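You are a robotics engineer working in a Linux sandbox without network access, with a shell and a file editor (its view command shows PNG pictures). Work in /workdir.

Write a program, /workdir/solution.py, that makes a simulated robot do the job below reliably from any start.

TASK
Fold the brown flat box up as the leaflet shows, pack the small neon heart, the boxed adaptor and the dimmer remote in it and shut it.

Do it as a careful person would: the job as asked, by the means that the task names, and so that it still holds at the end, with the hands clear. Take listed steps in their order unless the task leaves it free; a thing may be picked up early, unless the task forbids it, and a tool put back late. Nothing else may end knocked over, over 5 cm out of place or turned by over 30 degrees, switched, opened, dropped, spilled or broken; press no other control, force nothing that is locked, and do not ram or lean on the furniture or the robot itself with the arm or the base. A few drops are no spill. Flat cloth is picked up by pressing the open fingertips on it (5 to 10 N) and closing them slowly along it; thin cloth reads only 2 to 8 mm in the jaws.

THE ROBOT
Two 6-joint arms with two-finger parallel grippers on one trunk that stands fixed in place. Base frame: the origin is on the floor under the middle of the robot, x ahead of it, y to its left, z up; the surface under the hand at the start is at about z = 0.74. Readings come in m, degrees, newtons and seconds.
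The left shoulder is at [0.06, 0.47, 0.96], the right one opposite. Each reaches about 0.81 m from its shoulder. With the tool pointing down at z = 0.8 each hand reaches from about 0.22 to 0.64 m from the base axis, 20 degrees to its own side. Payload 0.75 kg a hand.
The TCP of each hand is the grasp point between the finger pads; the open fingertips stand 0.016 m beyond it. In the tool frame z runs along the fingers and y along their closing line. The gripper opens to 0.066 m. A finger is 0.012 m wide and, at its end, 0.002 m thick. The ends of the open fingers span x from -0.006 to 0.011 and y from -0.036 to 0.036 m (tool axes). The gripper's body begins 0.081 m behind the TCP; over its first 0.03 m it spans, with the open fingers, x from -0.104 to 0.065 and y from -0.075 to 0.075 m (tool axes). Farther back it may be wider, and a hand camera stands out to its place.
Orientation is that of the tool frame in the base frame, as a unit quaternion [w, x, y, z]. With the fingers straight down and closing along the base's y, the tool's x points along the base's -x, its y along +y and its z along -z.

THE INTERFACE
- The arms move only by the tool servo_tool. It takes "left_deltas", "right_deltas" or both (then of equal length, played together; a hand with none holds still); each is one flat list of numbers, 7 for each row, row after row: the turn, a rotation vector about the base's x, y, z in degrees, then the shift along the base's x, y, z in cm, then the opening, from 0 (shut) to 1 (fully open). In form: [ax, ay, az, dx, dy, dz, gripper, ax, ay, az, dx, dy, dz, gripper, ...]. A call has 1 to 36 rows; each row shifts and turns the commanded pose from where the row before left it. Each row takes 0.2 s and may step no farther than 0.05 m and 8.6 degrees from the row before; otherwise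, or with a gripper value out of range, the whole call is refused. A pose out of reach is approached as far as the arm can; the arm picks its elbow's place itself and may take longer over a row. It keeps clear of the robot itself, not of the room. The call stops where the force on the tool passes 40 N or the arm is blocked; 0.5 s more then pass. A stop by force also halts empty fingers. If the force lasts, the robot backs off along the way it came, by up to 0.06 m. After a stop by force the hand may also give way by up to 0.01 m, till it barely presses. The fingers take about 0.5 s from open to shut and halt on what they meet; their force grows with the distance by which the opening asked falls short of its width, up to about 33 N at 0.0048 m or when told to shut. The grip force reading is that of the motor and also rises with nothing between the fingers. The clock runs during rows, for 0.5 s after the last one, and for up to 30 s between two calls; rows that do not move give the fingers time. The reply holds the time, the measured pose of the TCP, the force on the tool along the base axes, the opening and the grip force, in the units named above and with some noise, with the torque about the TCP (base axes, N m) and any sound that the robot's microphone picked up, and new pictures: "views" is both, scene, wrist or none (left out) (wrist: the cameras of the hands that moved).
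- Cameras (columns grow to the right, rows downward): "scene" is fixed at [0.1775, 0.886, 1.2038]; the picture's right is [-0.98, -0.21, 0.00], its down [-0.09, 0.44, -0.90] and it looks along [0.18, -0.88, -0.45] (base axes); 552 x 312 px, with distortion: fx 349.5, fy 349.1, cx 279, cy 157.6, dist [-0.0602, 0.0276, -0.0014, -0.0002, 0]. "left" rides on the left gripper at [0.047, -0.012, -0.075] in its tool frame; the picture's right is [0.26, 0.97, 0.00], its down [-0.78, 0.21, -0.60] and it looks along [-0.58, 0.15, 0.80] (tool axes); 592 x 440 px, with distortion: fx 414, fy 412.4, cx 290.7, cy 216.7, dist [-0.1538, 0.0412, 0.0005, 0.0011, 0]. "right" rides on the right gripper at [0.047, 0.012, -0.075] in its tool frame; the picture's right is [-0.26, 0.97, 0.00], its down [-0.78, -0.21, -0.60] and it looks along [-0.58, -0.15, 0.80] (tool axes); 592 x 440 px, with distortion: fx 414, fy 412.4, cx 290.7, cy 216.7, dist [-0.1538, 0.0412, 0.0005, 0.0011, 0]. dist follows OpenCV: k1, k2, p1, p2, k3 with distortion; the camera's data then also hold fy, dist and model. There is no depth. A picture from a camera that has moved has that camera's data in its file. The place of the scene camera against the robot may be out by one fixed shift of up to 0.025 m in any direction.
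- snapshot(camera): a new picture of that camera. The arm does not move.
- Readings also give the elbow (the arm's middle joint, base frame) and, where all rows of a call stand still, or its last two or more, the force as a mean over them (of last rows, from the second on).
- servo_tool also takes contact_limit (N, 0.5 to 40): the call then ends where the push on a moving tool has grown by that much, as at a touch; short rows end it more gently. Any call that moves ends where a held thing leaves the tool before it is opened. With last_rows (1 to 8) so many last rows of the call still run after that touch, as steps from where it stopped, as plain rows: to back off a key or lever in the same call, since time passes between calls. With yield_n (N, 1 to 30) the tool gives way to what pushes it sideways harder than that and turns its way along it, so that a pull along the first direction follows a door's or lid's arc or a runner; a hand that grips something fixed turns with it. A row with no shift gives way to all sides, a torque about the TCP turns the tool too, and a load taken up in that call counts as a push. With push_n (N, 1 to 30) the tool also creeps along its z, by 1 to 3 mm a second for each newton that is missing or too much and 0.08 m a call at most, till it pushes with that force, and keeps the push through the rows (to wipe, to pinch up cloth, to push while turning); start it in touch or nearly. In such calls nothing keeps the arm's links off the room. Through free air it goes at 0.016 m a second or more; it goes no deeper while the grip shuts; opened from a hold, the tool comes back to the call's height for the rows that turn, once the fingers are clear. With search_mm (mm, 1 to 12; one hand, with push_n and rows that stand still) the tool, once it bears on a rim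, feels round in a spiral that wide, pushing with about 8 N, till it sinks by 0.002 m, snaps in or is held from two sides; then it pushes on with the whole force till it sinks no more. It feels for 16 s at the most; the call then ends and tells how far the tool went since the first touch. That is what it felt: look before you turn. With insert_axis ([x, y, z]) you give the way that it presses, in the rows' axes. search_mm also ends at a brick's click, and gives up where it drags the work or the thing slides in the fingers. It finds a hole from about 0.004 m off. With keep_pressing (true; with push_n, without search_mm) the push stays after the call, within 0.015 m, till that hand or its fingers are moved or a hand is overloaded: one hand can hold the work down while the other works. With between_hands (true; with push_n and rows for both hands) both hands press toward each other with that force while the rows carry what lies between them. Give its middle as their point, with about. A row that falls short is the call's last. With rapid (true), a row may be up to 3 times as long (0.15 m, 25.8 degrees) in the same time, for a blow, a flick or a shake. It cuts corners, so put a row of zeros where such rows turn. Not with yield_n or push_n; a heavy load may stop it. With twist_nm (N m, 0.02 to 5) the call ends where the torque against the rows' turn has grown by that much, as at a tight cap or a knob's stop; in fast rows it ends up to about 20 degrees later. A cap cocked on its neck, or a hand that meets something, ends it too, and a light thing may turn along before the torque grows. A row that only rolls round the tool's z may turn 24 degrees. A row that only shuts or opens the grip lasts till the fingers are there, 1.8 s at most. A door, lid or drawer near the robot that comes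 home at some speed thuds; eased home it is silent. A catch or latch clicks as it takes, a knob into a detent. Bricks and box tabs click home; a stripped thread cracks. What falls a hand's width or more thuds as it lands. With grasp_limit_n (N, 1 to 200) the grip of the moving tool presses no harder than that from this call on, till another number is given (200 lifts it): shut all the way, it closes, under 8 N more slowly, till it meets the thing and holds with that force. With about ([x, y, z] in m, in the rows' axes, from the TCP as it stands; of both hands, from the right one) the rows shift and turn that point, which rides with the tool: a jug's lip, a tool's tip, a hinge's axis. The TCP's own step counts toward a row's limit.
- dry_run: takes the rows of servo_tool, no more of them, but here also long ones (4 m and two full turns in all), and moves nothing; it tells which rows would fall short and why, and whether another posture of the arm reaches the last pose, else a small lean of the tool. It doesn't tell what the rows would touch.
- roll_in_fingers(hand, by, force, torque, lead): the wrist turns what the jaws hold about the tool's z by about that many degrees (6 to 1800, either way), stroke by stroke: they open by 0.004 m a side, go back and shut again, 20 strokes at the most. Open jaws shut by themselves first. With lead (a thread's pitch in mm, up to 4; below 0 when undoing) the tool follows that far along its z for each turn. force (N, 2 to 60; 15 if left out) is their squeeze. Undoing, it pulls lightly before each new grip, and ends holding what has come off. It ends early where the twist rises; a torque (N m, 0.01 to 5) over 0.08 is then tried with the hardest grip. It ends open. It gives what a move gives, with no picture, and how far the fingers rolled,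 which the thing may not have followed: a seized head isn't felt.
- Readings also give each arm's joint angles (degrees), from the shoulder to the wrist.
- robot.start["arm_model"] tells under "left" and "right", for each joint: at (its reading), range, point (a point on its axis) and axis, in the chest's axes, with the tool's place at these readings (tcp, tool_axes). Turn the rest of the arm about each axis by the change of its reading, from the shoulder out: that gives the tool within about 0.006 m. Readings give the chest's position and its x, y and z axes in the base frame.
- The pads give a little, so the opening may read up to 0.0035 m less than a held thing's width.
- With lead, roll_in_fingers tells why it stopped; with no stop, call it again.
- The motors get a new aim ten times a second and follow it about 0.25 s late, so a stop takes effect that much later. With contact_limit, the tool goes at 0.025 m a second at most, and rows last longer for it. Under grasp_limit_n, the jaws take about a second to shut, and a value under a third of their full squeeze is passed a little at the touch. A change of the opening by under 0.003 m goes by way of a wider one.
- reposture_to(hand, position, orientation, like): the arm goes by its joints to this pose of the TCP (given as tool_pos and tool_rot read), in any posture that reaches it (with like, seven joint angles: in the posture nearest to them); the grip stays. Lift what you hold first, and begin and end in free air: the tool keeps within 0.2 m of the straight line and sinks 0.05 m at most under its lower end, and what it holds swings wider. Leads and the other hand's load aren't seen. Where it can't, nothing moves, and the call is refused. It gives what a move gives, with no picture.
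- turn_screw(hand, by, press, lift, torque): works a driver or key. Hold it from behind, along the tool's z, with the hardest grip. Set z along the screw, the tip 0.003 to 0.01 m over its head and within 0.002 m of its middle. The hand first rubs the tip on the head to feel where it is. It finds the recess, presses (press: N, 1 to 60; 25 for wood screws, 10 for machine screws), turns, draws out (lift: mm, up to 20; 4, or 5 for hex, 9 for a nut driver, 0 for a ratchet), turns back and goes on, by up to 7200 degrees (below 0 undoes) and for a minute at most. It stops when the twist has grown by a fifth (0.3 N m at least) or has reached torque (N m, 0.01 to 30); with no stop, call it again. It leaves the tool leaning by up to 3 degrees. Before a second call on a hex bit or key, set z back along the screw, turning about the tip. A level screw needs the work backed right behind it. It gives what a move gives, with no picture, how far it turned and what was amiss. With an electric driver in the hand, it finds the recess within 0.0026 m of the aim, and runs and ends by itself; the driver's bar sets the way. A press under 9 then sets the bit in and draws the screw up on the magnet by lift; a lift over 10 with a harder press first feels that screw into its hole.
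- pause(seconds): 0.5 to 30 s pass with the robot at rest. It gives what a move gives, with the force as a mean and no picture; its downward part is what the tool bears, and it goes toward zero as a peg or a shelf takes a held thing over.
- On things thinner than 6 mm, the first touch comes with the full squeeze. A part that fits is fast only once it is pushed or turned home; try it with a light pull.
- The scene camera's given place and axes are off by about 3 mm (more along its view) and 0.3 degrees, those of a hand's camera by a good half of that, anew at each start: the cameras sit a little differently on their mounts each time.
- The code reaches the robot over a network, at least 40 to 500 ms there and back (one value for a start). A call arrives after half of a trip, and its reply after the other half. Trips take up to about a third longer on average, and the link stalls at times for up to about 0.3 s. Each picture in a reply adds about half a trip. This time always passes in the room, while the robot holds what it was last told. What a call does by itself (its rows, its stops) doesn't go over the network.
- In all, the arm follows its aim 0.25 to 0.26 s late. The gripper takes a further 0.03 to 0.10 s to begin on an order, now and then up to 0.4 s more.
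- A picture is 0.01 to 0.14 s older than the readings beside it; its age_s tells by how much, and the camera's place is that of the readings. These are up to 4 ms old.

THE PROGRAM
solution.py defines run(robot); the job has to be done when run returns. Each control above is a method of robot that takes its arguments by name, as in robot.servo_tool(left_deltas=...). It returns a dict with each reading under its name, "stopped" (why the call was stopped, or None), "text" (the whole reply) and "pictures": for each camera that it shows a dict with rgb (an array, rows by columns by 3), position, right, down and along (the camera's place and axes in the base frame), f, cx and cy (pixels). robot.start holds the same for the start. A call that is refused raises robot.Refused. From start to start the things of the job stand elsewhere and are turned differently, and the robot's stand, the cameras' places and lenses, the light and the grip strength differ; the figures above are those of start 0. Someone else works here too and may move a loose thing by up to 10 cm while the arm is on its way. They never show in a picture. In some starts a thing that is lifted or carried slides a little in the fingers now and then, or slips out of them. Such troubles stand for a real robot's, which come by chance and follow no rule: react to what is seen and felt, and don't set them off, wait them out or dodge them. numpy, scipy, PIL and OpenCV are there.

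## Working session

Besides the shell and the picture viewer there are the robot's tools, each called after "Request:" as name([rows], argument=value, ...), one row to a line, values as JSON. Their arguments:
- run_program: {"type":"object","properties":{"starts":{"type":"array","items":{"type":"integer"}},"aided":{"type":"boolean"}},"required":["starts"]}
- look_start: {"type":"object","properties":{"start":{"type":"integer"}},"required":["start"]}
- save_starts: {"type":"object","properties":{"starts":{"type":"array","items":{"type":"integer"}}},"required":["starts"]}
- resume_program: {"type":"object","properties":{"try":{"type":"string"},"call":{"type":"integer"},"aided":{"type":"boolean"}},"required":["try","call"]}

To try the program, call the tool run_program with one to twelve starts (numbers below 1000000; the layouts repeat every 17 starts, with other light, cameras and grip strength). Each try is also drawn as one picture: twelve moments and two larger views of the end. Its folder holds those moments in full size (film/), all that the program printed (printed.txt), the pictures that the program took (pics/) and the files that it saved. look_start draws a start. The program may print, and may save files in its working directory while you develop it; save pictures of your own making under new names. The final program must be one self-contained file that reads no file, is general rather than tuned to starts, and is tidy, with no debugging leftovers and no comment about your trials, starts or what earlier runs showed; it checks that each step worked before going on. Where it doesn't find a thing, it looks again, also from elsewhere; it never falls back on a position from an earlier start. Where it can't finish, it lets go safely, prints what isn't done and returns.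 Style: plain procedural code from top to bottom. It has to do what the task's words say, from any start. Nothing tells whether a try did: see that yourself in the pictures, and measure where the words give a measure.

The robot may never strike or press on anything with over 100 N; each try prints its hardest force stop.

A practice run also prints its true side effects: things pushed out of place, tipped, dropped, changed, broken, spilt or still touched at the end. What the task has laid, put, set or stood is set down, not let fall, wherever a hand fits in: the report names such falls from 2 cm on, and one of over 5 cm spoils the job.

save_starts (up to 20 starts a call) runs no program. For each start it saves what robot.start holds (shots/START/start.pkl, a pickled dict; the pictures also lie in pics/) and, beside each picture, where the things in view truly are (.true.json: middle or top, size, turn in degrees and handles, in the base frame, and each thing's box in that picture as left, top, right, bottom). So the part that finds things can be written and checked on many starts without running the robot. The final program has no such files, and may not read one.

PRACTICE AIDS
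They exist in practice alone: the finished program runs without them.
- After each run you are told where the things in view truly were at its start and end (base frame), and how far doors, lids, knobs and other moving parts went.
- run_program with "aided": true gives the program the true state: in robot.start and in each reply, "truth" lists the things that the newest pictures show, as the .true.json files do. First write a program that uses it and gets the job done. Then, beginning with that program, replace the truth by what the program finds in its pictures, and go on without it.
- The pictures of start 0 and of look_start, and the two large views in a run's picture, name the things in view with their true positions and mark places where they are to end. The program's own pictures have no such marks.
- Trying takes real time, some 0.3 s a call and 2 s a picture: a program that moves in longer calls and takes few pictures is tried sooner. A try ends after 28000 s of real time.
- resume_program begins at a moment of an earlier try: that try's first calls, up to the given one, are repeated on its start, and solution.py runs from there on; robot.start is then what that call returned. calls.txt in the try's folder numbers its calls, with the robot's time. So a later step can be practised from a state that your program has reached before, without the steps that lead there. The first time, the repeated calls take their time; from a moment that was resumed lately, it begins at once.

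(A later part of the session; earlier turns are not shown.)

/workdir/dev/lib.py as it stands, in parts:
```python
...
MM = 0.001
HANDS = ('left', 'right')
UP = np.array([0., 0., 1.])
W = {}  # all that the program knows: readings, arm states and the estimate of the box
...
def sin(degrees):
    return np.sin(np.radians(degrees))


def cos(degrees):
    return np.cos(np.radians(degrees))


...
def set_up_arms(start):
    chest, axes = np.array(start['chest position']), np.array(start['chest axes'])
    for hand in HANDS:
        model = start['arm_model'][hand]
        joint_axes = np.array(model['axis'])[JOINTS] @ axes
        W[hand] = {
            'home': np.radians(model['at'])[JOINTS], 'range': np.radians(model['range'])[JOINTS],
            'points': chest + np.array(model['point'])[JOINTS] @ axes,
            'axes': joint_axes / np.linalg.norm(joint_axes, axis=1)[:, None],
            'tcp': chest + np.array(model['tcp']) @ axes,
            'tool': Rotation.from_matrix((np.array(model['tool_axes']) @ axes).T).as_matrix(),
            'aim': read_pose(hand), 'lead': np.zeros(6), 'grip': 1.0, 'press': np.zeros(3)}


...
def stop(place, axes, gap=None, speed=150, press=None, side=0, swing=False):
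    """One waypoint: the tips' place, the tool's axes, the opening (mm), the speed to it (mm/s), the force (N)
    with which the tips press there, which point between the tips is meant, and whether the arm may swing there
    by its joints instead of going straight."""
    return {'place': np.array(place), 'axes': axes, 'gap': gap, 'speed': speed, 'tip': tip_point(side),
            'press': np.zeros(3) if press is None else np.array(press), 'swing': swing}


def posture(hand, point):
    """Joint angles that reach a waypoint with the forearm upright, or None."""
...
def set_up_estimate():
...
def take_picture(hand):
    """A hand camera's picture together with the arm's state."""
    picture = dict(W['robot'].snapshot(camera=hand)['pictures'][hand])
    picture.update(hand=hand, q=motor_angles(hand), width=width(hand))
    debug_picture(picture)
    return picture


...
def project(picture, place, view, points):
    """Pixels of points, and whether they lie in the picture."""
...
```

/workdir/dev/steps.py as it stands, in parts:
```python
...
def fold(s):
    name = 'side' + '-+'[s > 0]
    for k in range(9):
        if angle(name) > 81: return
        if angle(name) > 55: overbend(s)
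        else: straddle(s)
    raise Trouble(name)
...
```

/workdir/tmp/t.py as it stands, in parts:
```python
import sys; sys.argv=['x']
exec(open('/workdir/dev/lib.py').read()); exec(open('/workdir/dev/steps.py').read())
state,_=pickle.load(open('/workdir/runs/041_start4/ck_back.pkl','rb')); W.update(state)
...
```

View /workdir/tmp/a.png

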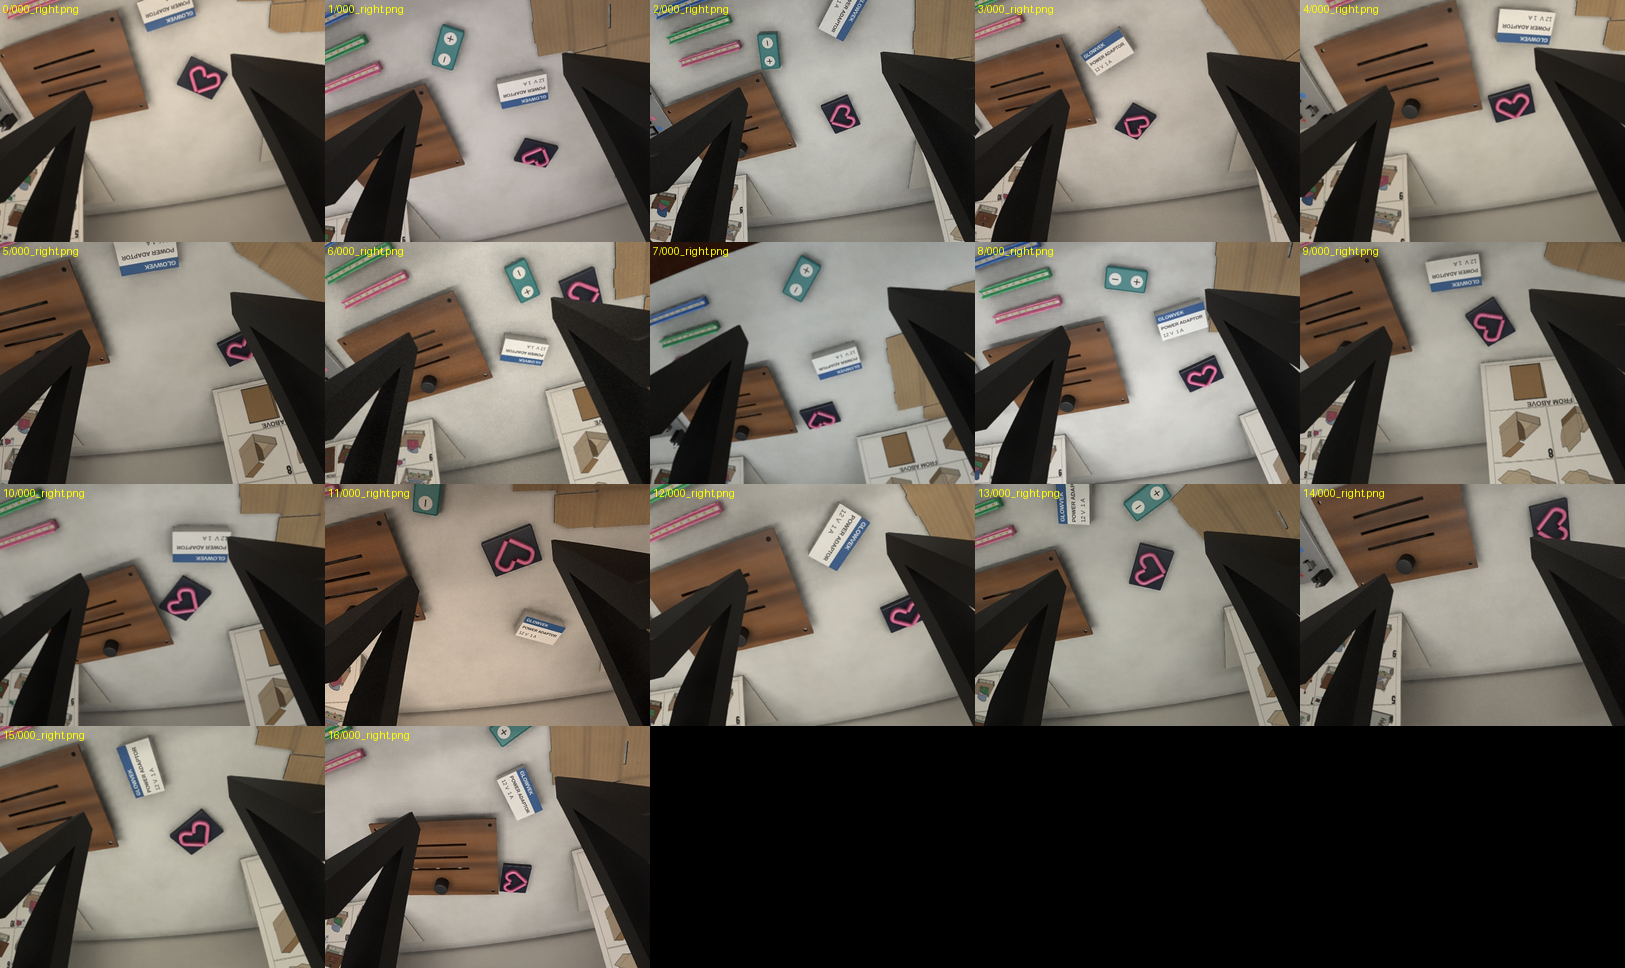

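View /workdir/tmp/b.png

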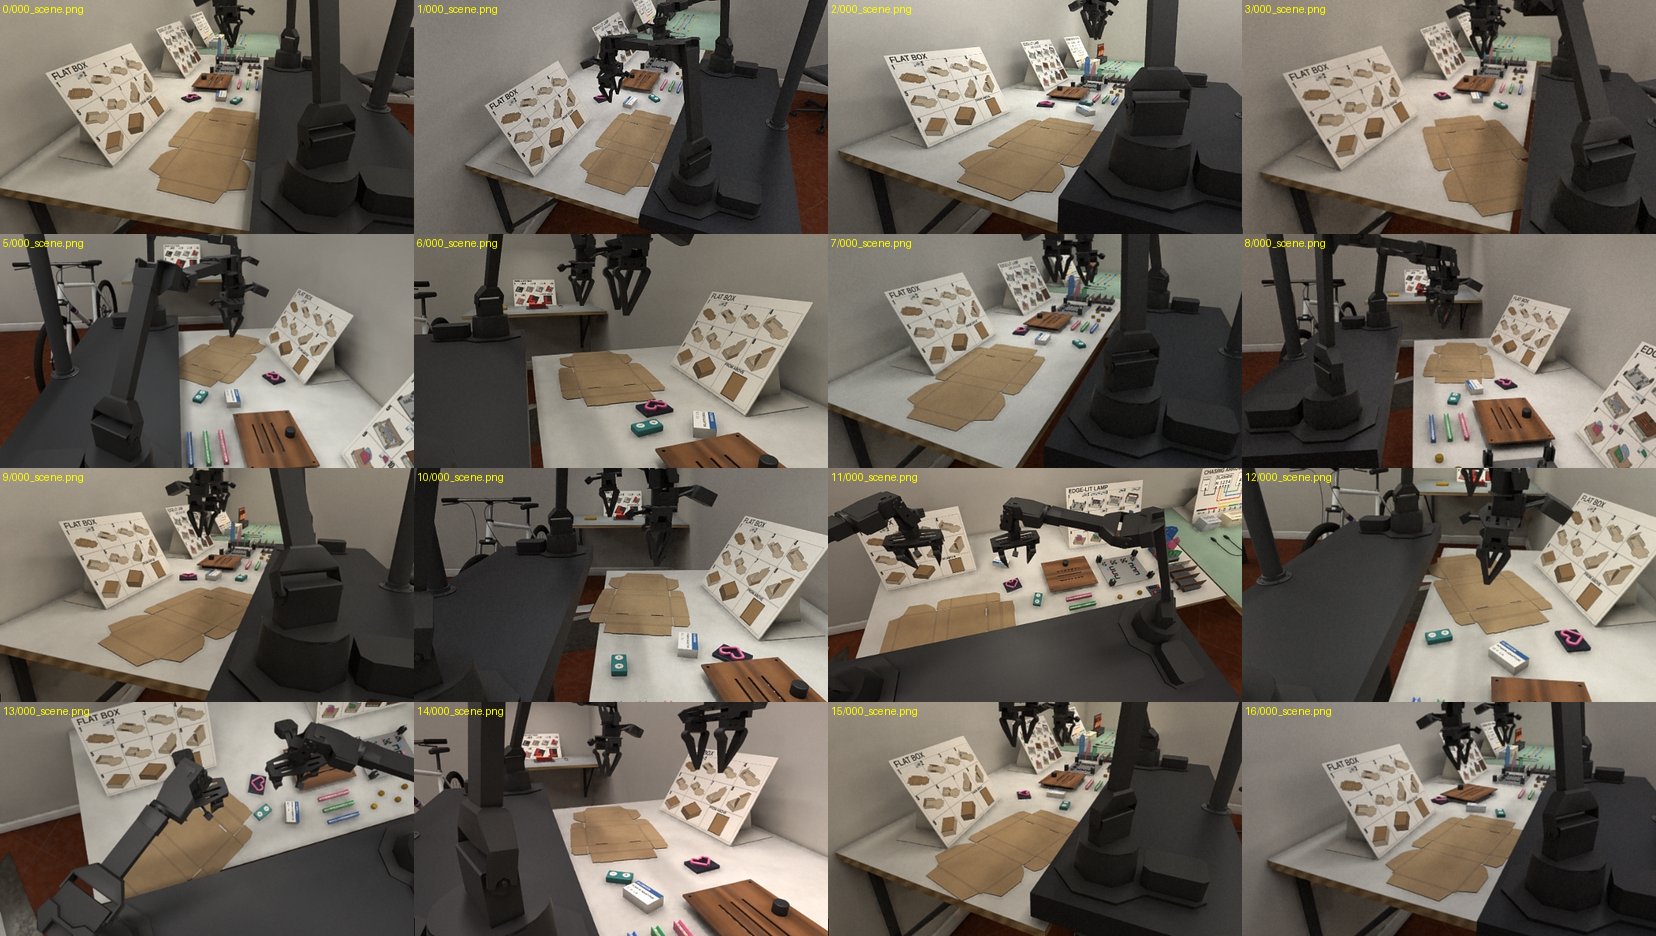

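```bash
cd /workdir; python3 - <<'E'
import pickle,cv2,numpy as np
exec(open('dev/lib.py').read())
tiles=[]
for s in range(17):
    st=pickle.load(open('shots/%d/start.pkl'%s,'rb')); p=st['pictures']['scene']
    X,Y=np.meshgrid(np.arange(0.1,0.85,0.003),np.arange(0.68,-0.3,-0.003))
    view=np.column_stack([p['right'],p['down'],p['along']])
    px,seen=project(p,np.array(p['position']),view,np.dstack([X,Y,X*0+0.74]))
    im=cv2.remap(np.asarray(p['rgb']),px[...,0].astype('f4'),px[...,1].astype('f4'),cv2.INTER_LINEAR)*seen[...,None]
    im=(255*(im/255)**0.7).astype('u1')[...,::-1].copy()
    P=lambda x,y:(int((x-0.1)/0.003),int((0.68-y)/0.003))
    for x in (0.2,0.5,0.6): cv2.line(im,P(x,0.7),P(x,-0.5),(0,0,255) if x==.5 else (255,0,0))
    for y in (0,0.2,0.55): cv2.line(im,P(0,y),P(1,y),(255,0,0))
    cv2.putText(im,str(s),(3,15),0,0.6,(0,255,255),2); tiles.append(im)
tiles.append(tiles[0]*0)
cv2.imwrite('tmp/a.png',np.vstack([np.hstack(tiles[i:i+6]) for i in (0,6,12)]))
print(st.keys()); print({k:v for k,v in p.items() if k!='rgb'})
for s in range(17):
    st=pickle.load(open('shots/%d/start.pkl'%s,'rb')); print(s,st['left_tool_pos'],st['right_tool_pos'],np.round(st['chest position'],3))
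E
```

```text
dict_keys(['stopped', 'text', 'clock', 'left_tool_pos', 'left_tool_rot', 'left_force', 'left_ft_torque', 'left_gripper_width', 'left_finger_force', 'left_joint angles', 'left_elbow', 'right_tool_pos', 'right_tool_rot', 'right_force', 'right_ft_torque', 'right_gripper_width', 'right_finger_force', 'right_joint angles', 'right_elbow', 'chest position', 'chest axes', 'pictures', 'arm_model'])
{'position': array([0.068, 0.948, 1.166]), 'right': array([-0.917, -0.398,  0.   ]), 'down': array([-0.148,  0.342, -0.928]), 'along': array([ 0.369, -0.851, -0.373]), 'f': 389.5, 'cx': 279.0, 'cy': 157.6, 'fy': 389.1, 'dist': array([-0.06 ,  0.028, -0.001, -0.   ,  0.   ]), 'model': 'radial', 'age_s': 0.109}
0 [0.276, 0.0878, 1.0518] [0.3535, -0.2227, 1.0462] [-0.    0.    0.96]
1 [0.4044, 0.2314, 0.9736] [0.3244, -0.139, 1.0044] [0.   0.   0.96]
2 [0.2637, 0.1215, 1.071] [0.3161, -0.1589, 1.0527] [-0.    0.    0.96]
3 [0.3491, 0.0504, 1.0275] [0.3629, -0.2075, 1.0494] [-0.    0.    0.96]
4 [0.3276, 0.1331, 1.0317] [0.3985, -0.2279, 1.0145] [0.   0.   0.96]
5 [0.4237, 0.3793, 1.022] [0.3444, -0.0731, 0.9997] [ 0.   -0.    0.96]
6 [0.3319, 0.123, 0.9997] [0.3477, -0.2312, 1.0137] [-0.    0.    0.96]
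7 [0.3154, 0.1603, 1.0576] [0.2837, -0.0521, 1.0066] [0.   0.   0.96]
8 [0.3339, 0.1145, 0.9818] [0.3527, -0.2245, 1.0139] [ 0.   -0.    0.96]
9 [0.3432, 0.0802, 0.9836] [0.3672, -0.1997, 1.0261] [-0.   -0.    0.96]
10 [0.2756, 0.0892, 1.0499] [0.378, -0.1761, 0.9833] [0.   0.   0.96]
11 [0.3543, 0.2217, 1.0303] [0.3465, -0.061, 0.9779] [0.   0.   0.96]
12 [0.3242, 0.1409, 1.0591] [0.3758, -0.1811, 0.9702] [ 0.   -0.    0.96]
13 [0.3168, 0.1574, 1.0255] [0.3383, -0.1002, 1.0137] [ 0.   -0.    0.96]
14 [0.3455, 0.07, 0.9637] [0.4301, -0.3196, 1.0294] [-0.   -0.    0.96]
15 [0.3519, 0.2999, 1.0616] [0.3463, -0.0587, 1.0005] [0.   0.   0.96]
16 [0.3756, 0.183, 0.9948] [0.325, -0.1376, 1.0209] [ 0.   -0.    0.96]
```

View /workdir/tmp/a.png

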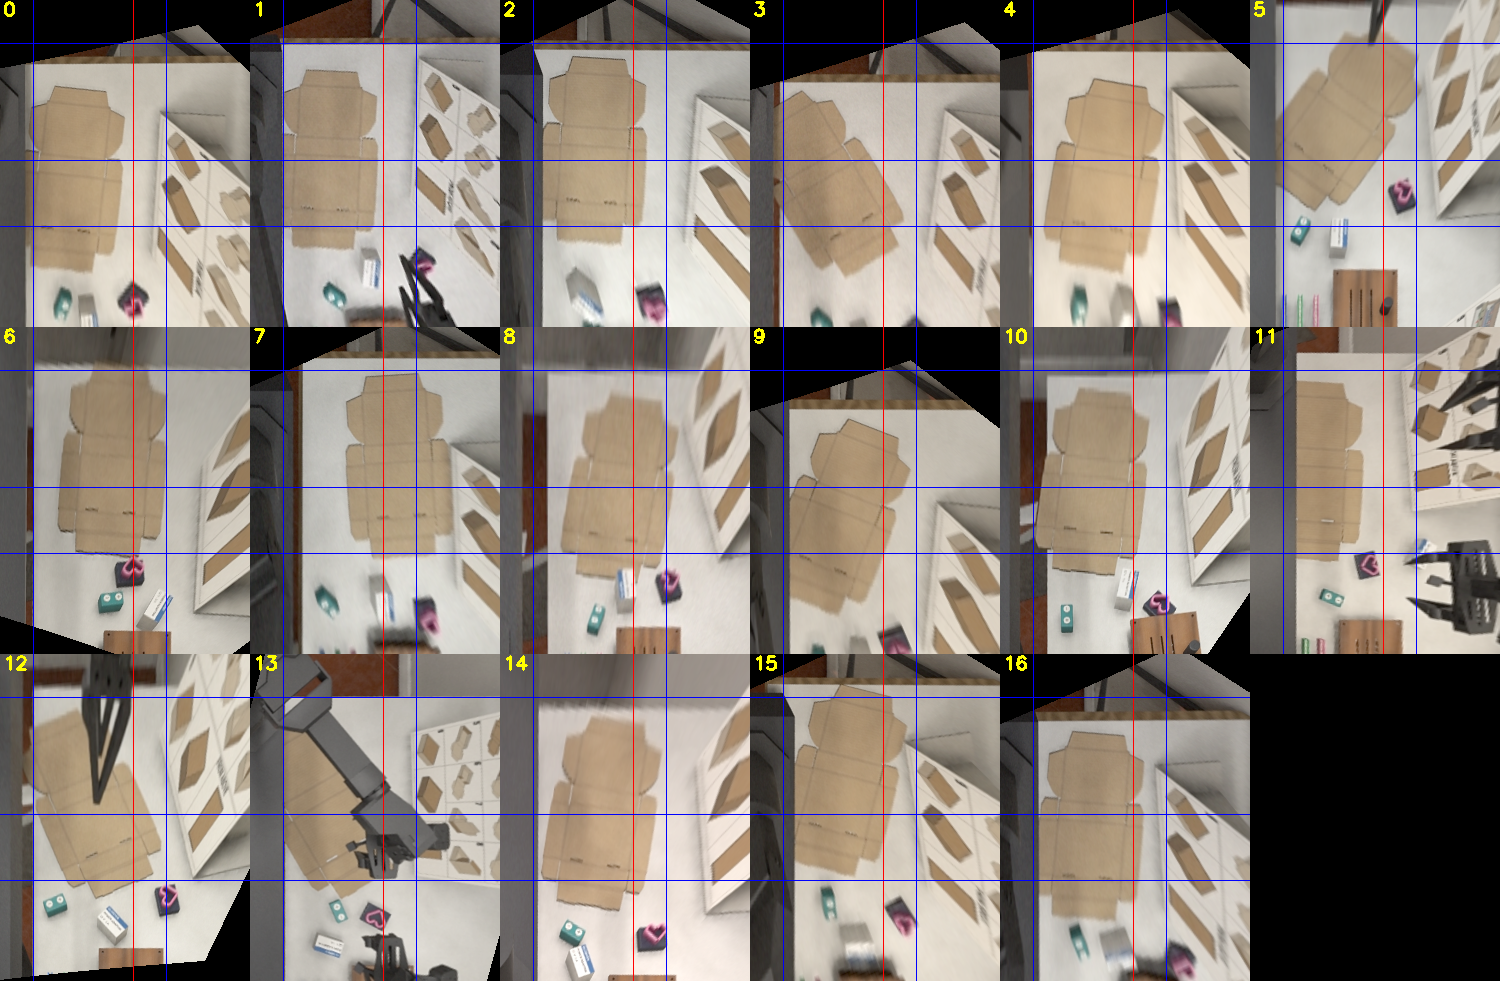

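```bash
cd /workdir
python3 - <<'E'
import pickle,glob,cv2,numpy as np
fs=[sorted(glob.glob('runs/035*/pic_*.pkl'))[i] for i in (0,2,4)]+glob.glob('runs/041*/pic_*.pkl')+glob.glob('runs/046*/pic_*.pkl')+glob.glob('runs/050*/pic_*.pkl')+glob.glob('runs/052*/pic_*.pkl')
fs=sorted(fs); ims=[]
for f in fs[:20]:
    im=pickle.load(open(f,'rb'))['picture']['rgb']; im=cv2.resize((255*(im/255)**0.8).astype('u1'),None,fx=.62,fy=.62,interpolation=cv2.INTER_AREA); cv2.putText(im,f[5:8]+' '+f[-7:-4],(4,16),0,0.55,(255,255,0),2); ims.append(im)
while len(ims)%5: ims.append(ims[0]*0)
cv2.imwrite('tmp/a.png',np.vstack([np.hstack(ims[i:i+5]) for i in range(0,len(ims),5)])[...,::-1])
E
```

```text
(no output)
```

View /workdir/tmp/a.png

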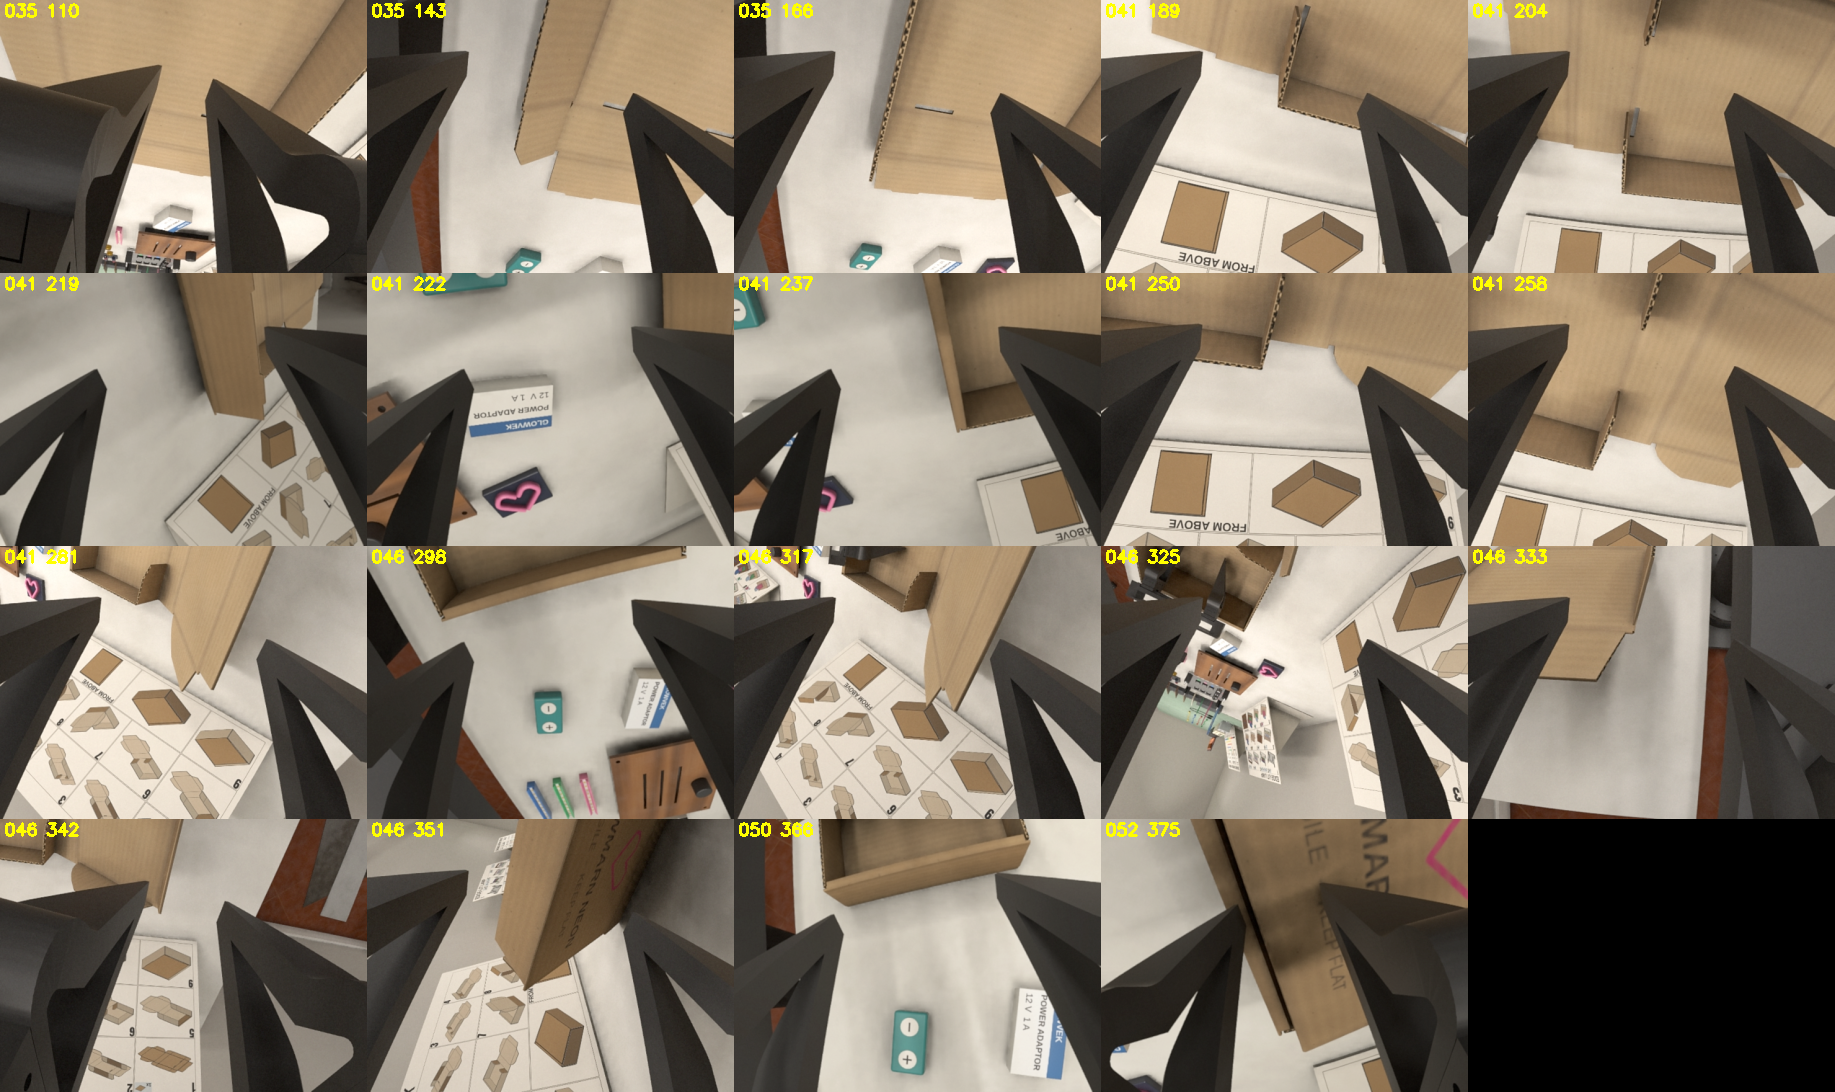

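```bash
cd /workdir; cat > tmp/r.py <<'E'
import pickle,json,glob
exec(open('dev/lib.py').read())
st=pickle.load(open('shots/4/start.pkl','rb')); W['reading']=st; set_up_estimate(); set_up_arms(st)
T=tool_axes
def ok(h,p,z,c): return posture(h,stop(p,T(z,c))) is not None
for yb in (0.11,0.13):
  for name,(u,v) in dict(heart=(-10,22),adaptor=(50,-20),remote=(-60,-25),ad2=(-50,-20),rem2=(58,-25),h2=(5,22)).items():
    out=[]
    for w in (10,90):
      p=np.array([0.345+u*MM,yb+v*MM,0.74+w*MM])
      out+=[[next((t for t in range(0,60,2) if ok('right',p,[0,sin(t),-cos(t)],[f,0,0])),None) for f in (1,-1)]]
    print(yb,name,out)
for s in range(17):
    Tr={}
    for f in glob.glob('shots/%d/pics/*.true.json'%s):
        j=json.load(open(f)); j=j['things'] if isinstance(j,dict) else j
        for t in j: Tr[t['name']]=t
    line=''
    for n in ('small neon heart','boxed adaptor','dimmer remote'):
        t=Tr[n]; 
        if s==0: print(t)
        d=np.array([cos(t['yaw']),sin(t['yaw']),0]); c=np.cross(UP,d); p=np.r_[t['centre'][:2],0.745]
        r=[]
        for h in HANDS[::-1]:
            ts=[a for a in range(-45,46,5) if any(ok(h,p,d*sin(a)-UP*cos(a),f*c) for f in (1,-1))]
            r.append('%s[%s..%s]'%(h[0],min(ts),max(ts)) if ts else '')
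        line+=' | %s (%.2f,%.2f) %s'%(n.split()[-1],*p[:2],' '.join(r))
    print(s,line)
E
time python3 tmp/r.py
```

```text
0.11 heart [[20, 22], [18, 20]]
0.11 adaptor [[18, 20], [16, 18]]
0.11 remote [[0, 2], [0, 2]]
0.11 ad2 [[2, 6], [2, 4]]
0.11 rem2 [[18, 20], [16, 20]]
0.11 h2 [[22, 24], [20, 22]]
0.13 heart [[26, 28], [24, 26]]
0.13 adaptor [[24, 26], [22, 24]]
0.13 remote [[6, 8], [4, 8]]
0.13 ad2 [[8, 10], [8, 10]]
0.13 rem2 [[24, 26], [22, 24]]
0.13 h2 [[28, 32], [26, 28]]
{'name': 'small neon heart', 'centre': [0.487, -0.179, 0.749], 'size': [0.075, 0.058, 0.018], 'yaw': 52.0, 'tilt': 0, 'foot_top_z': [0.74, 0.758], 'box': [-17, 106, -11, 112]}
{'name': 'boxed adaptor', 'centre': [0.354, -0.214, 0.752], 'size': [0.078, 0.046, 0.024], 'yaw': -86.0, 'tilt': 0, 'foot_top_z': [0.74, 0.764]}
{'name': 'dimmer remote', 'centre': [0.282, -0.181, 0.748], 'size': [0.062, 0.034, 0.016], 'yaw': -111.0, 'tilt': 0, 'foot_top_z': [0.74, 0.756]}
0  | heart (0.49,-0.18) r[-20..45]  | adaptor (0.35,-0.21) r[-45..45]  | remote (0.28,-0.18) r[-45..45] l[45..45]
1  | heart (0.60,-0.10) r[-45..-20]  | adaptor (0.45,-0.10) r[-45..20] l[40..45] | remote (0.35,-0.18) r[-45..45] 
2  | heart (0.53,-0.15) r[-10..45]  | adaptor (0.33,-0.12) r[-45..45] l[15..45] | remote (0.36,-0.25) r[-45..45] 
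3  | heart (0.59,-0.26) r[-15..45]  | adaptor (0.43,-0.27) r[-45..45]  | remote (0.32,-0.23) r[-45..45] 
4  | heart (0.58,-0.18) r[0..45]  | adaptor (0.45,-0.15) r[-45..30]  | remote (0.32,-0.14) r[-45..45] l[25..45]
5  | heart (0.54,0.05)  l[-45..-15] | adaptor (0.35,-0.08) r[-45..35] l[10..45] | remote (0.25,-0.06) r[-45..35] l[-15..45]
6  | heart (0.47,-0.10) r[-45..15]  | adaptor (0.53,-0.22) r[-45..15]  | remote (0.41,-0.18) r[-40..45] 
7  | heart (0.59,-0.13)   | adaptor (0.46,-0.07) r[-45..10] l[25..45] | remote (0.31,-0.09) r[-45..45] l[-45..-5]
8  | heart (0.59,-0.14)   | adaptor (0.47,-0.16) r[-35..45]  | remote (0.38,-0.24) r[-45..45] 
9  | heart (0.50,-0.19) r[-45..20]  | adaptor (0.40,-0.23) r[-45..45]  | remote (0.28,-0.24) r[-45..45] 
10  | heart (0.56,-0.19) r[-45..15]  | adaptor (0.47,-0.15) r[-45..25]  | remote (0.30,-0.22) r[-45..45] 
11  | heart (0.43,-0.03) r[-45..10] l[10..45] | adaptor (0.58,0.00) r[35..45]  | remote (0.32,-0.12) r[-45..45] l[-45..-25]
12  | heart (0.58,-0.08)   | adaptor (0.42,-0.16) r[-45..45] l[45..45] | remote (0.26,-0.10) r[-45..45] 
13  | heart (0.46,-0.10) r[-45..30] l[-45..-35] | adaptor (0.32,-0.18) r[-45..45]  | remote (0.35,-0.08) r[-45..45] l[-45..-10]
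14  | heart (0.52,-0.21) r[-20..45]  | adaptor (0.31,-0.30) r[-45..45]  | remote (0.29,-0.20) r[-45..45] 
15  | heart (0.52,-0.05)  l[-45..-30] | adaptor (0.39,-0.11) r[-45..35]  | remote (0.32,-0.01) r[-45..20] l[-15..45]
16  | heart (0.61,-0.17) r[-45..-15]  | adaptor (0.42,-0.12) r[-25..45]  | remote (0.32,-0.11) r[-45..45] l[15..45]
real	0m47.041s
user	0m46.999s
sys	0m0.088s
```

```bash
cd /workdir; ls; ls src dev; wc -l src/*.py dev/*.py
```

```text
dev
pics
runs
shots
solution.py
src
start0
tmp
dev:
base.py
build.py
debug.py
e1.py
e2.py
e3.py
e4.py
e5.py
e6.py
e7.py
e8.py
e9.py
f1.py
f2.py
f3.py
f4.py
fake.py
fit0.py
g1.py
g2.py
g3.py
g4.py
h1.py
h2.py
kin.py
lib.py
m.py
pv.py
rect.py
steps.py
steps_052.py

src:
10_head.py
20_model.py
30_arms.py
40_see.py
    42 src/10_head.py
    76 src/20_model.py
   233 src/30_arms.py
   141 src/40_see.py
    30 dev/base.py
    12 dev/build.py
    92 dev/debug.py
    15 dev/e1.py
    20 dev/e2.py
    19 dev/e3.py
    21 dev/e4.py
    29 dev/e5.py
    50 dev/e6.py
    24 dev/e7.py
    35 dev/e8.py
    24 dev/e9.py
    60 dev/f1.py
    17 dev/f2.py
    13 dev/f3.py
    25 dev/f4.py
    35 dev/fake.py
    78 dev/fit0.py
    32 dev/g1.py
    37 dev/g2.py
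     3 dev/g3.py
    17 dev/g4.py
    20 dev/h1.py
    15 dev/h2.py
    34 dev/kin.py
   585 dev/lib.py
    12 dev/m.py
    13 dev/pv.py
    23 dev/rect.py
   262 dev/steps.py
   262 dev/steps_052.py
  2406 total
```

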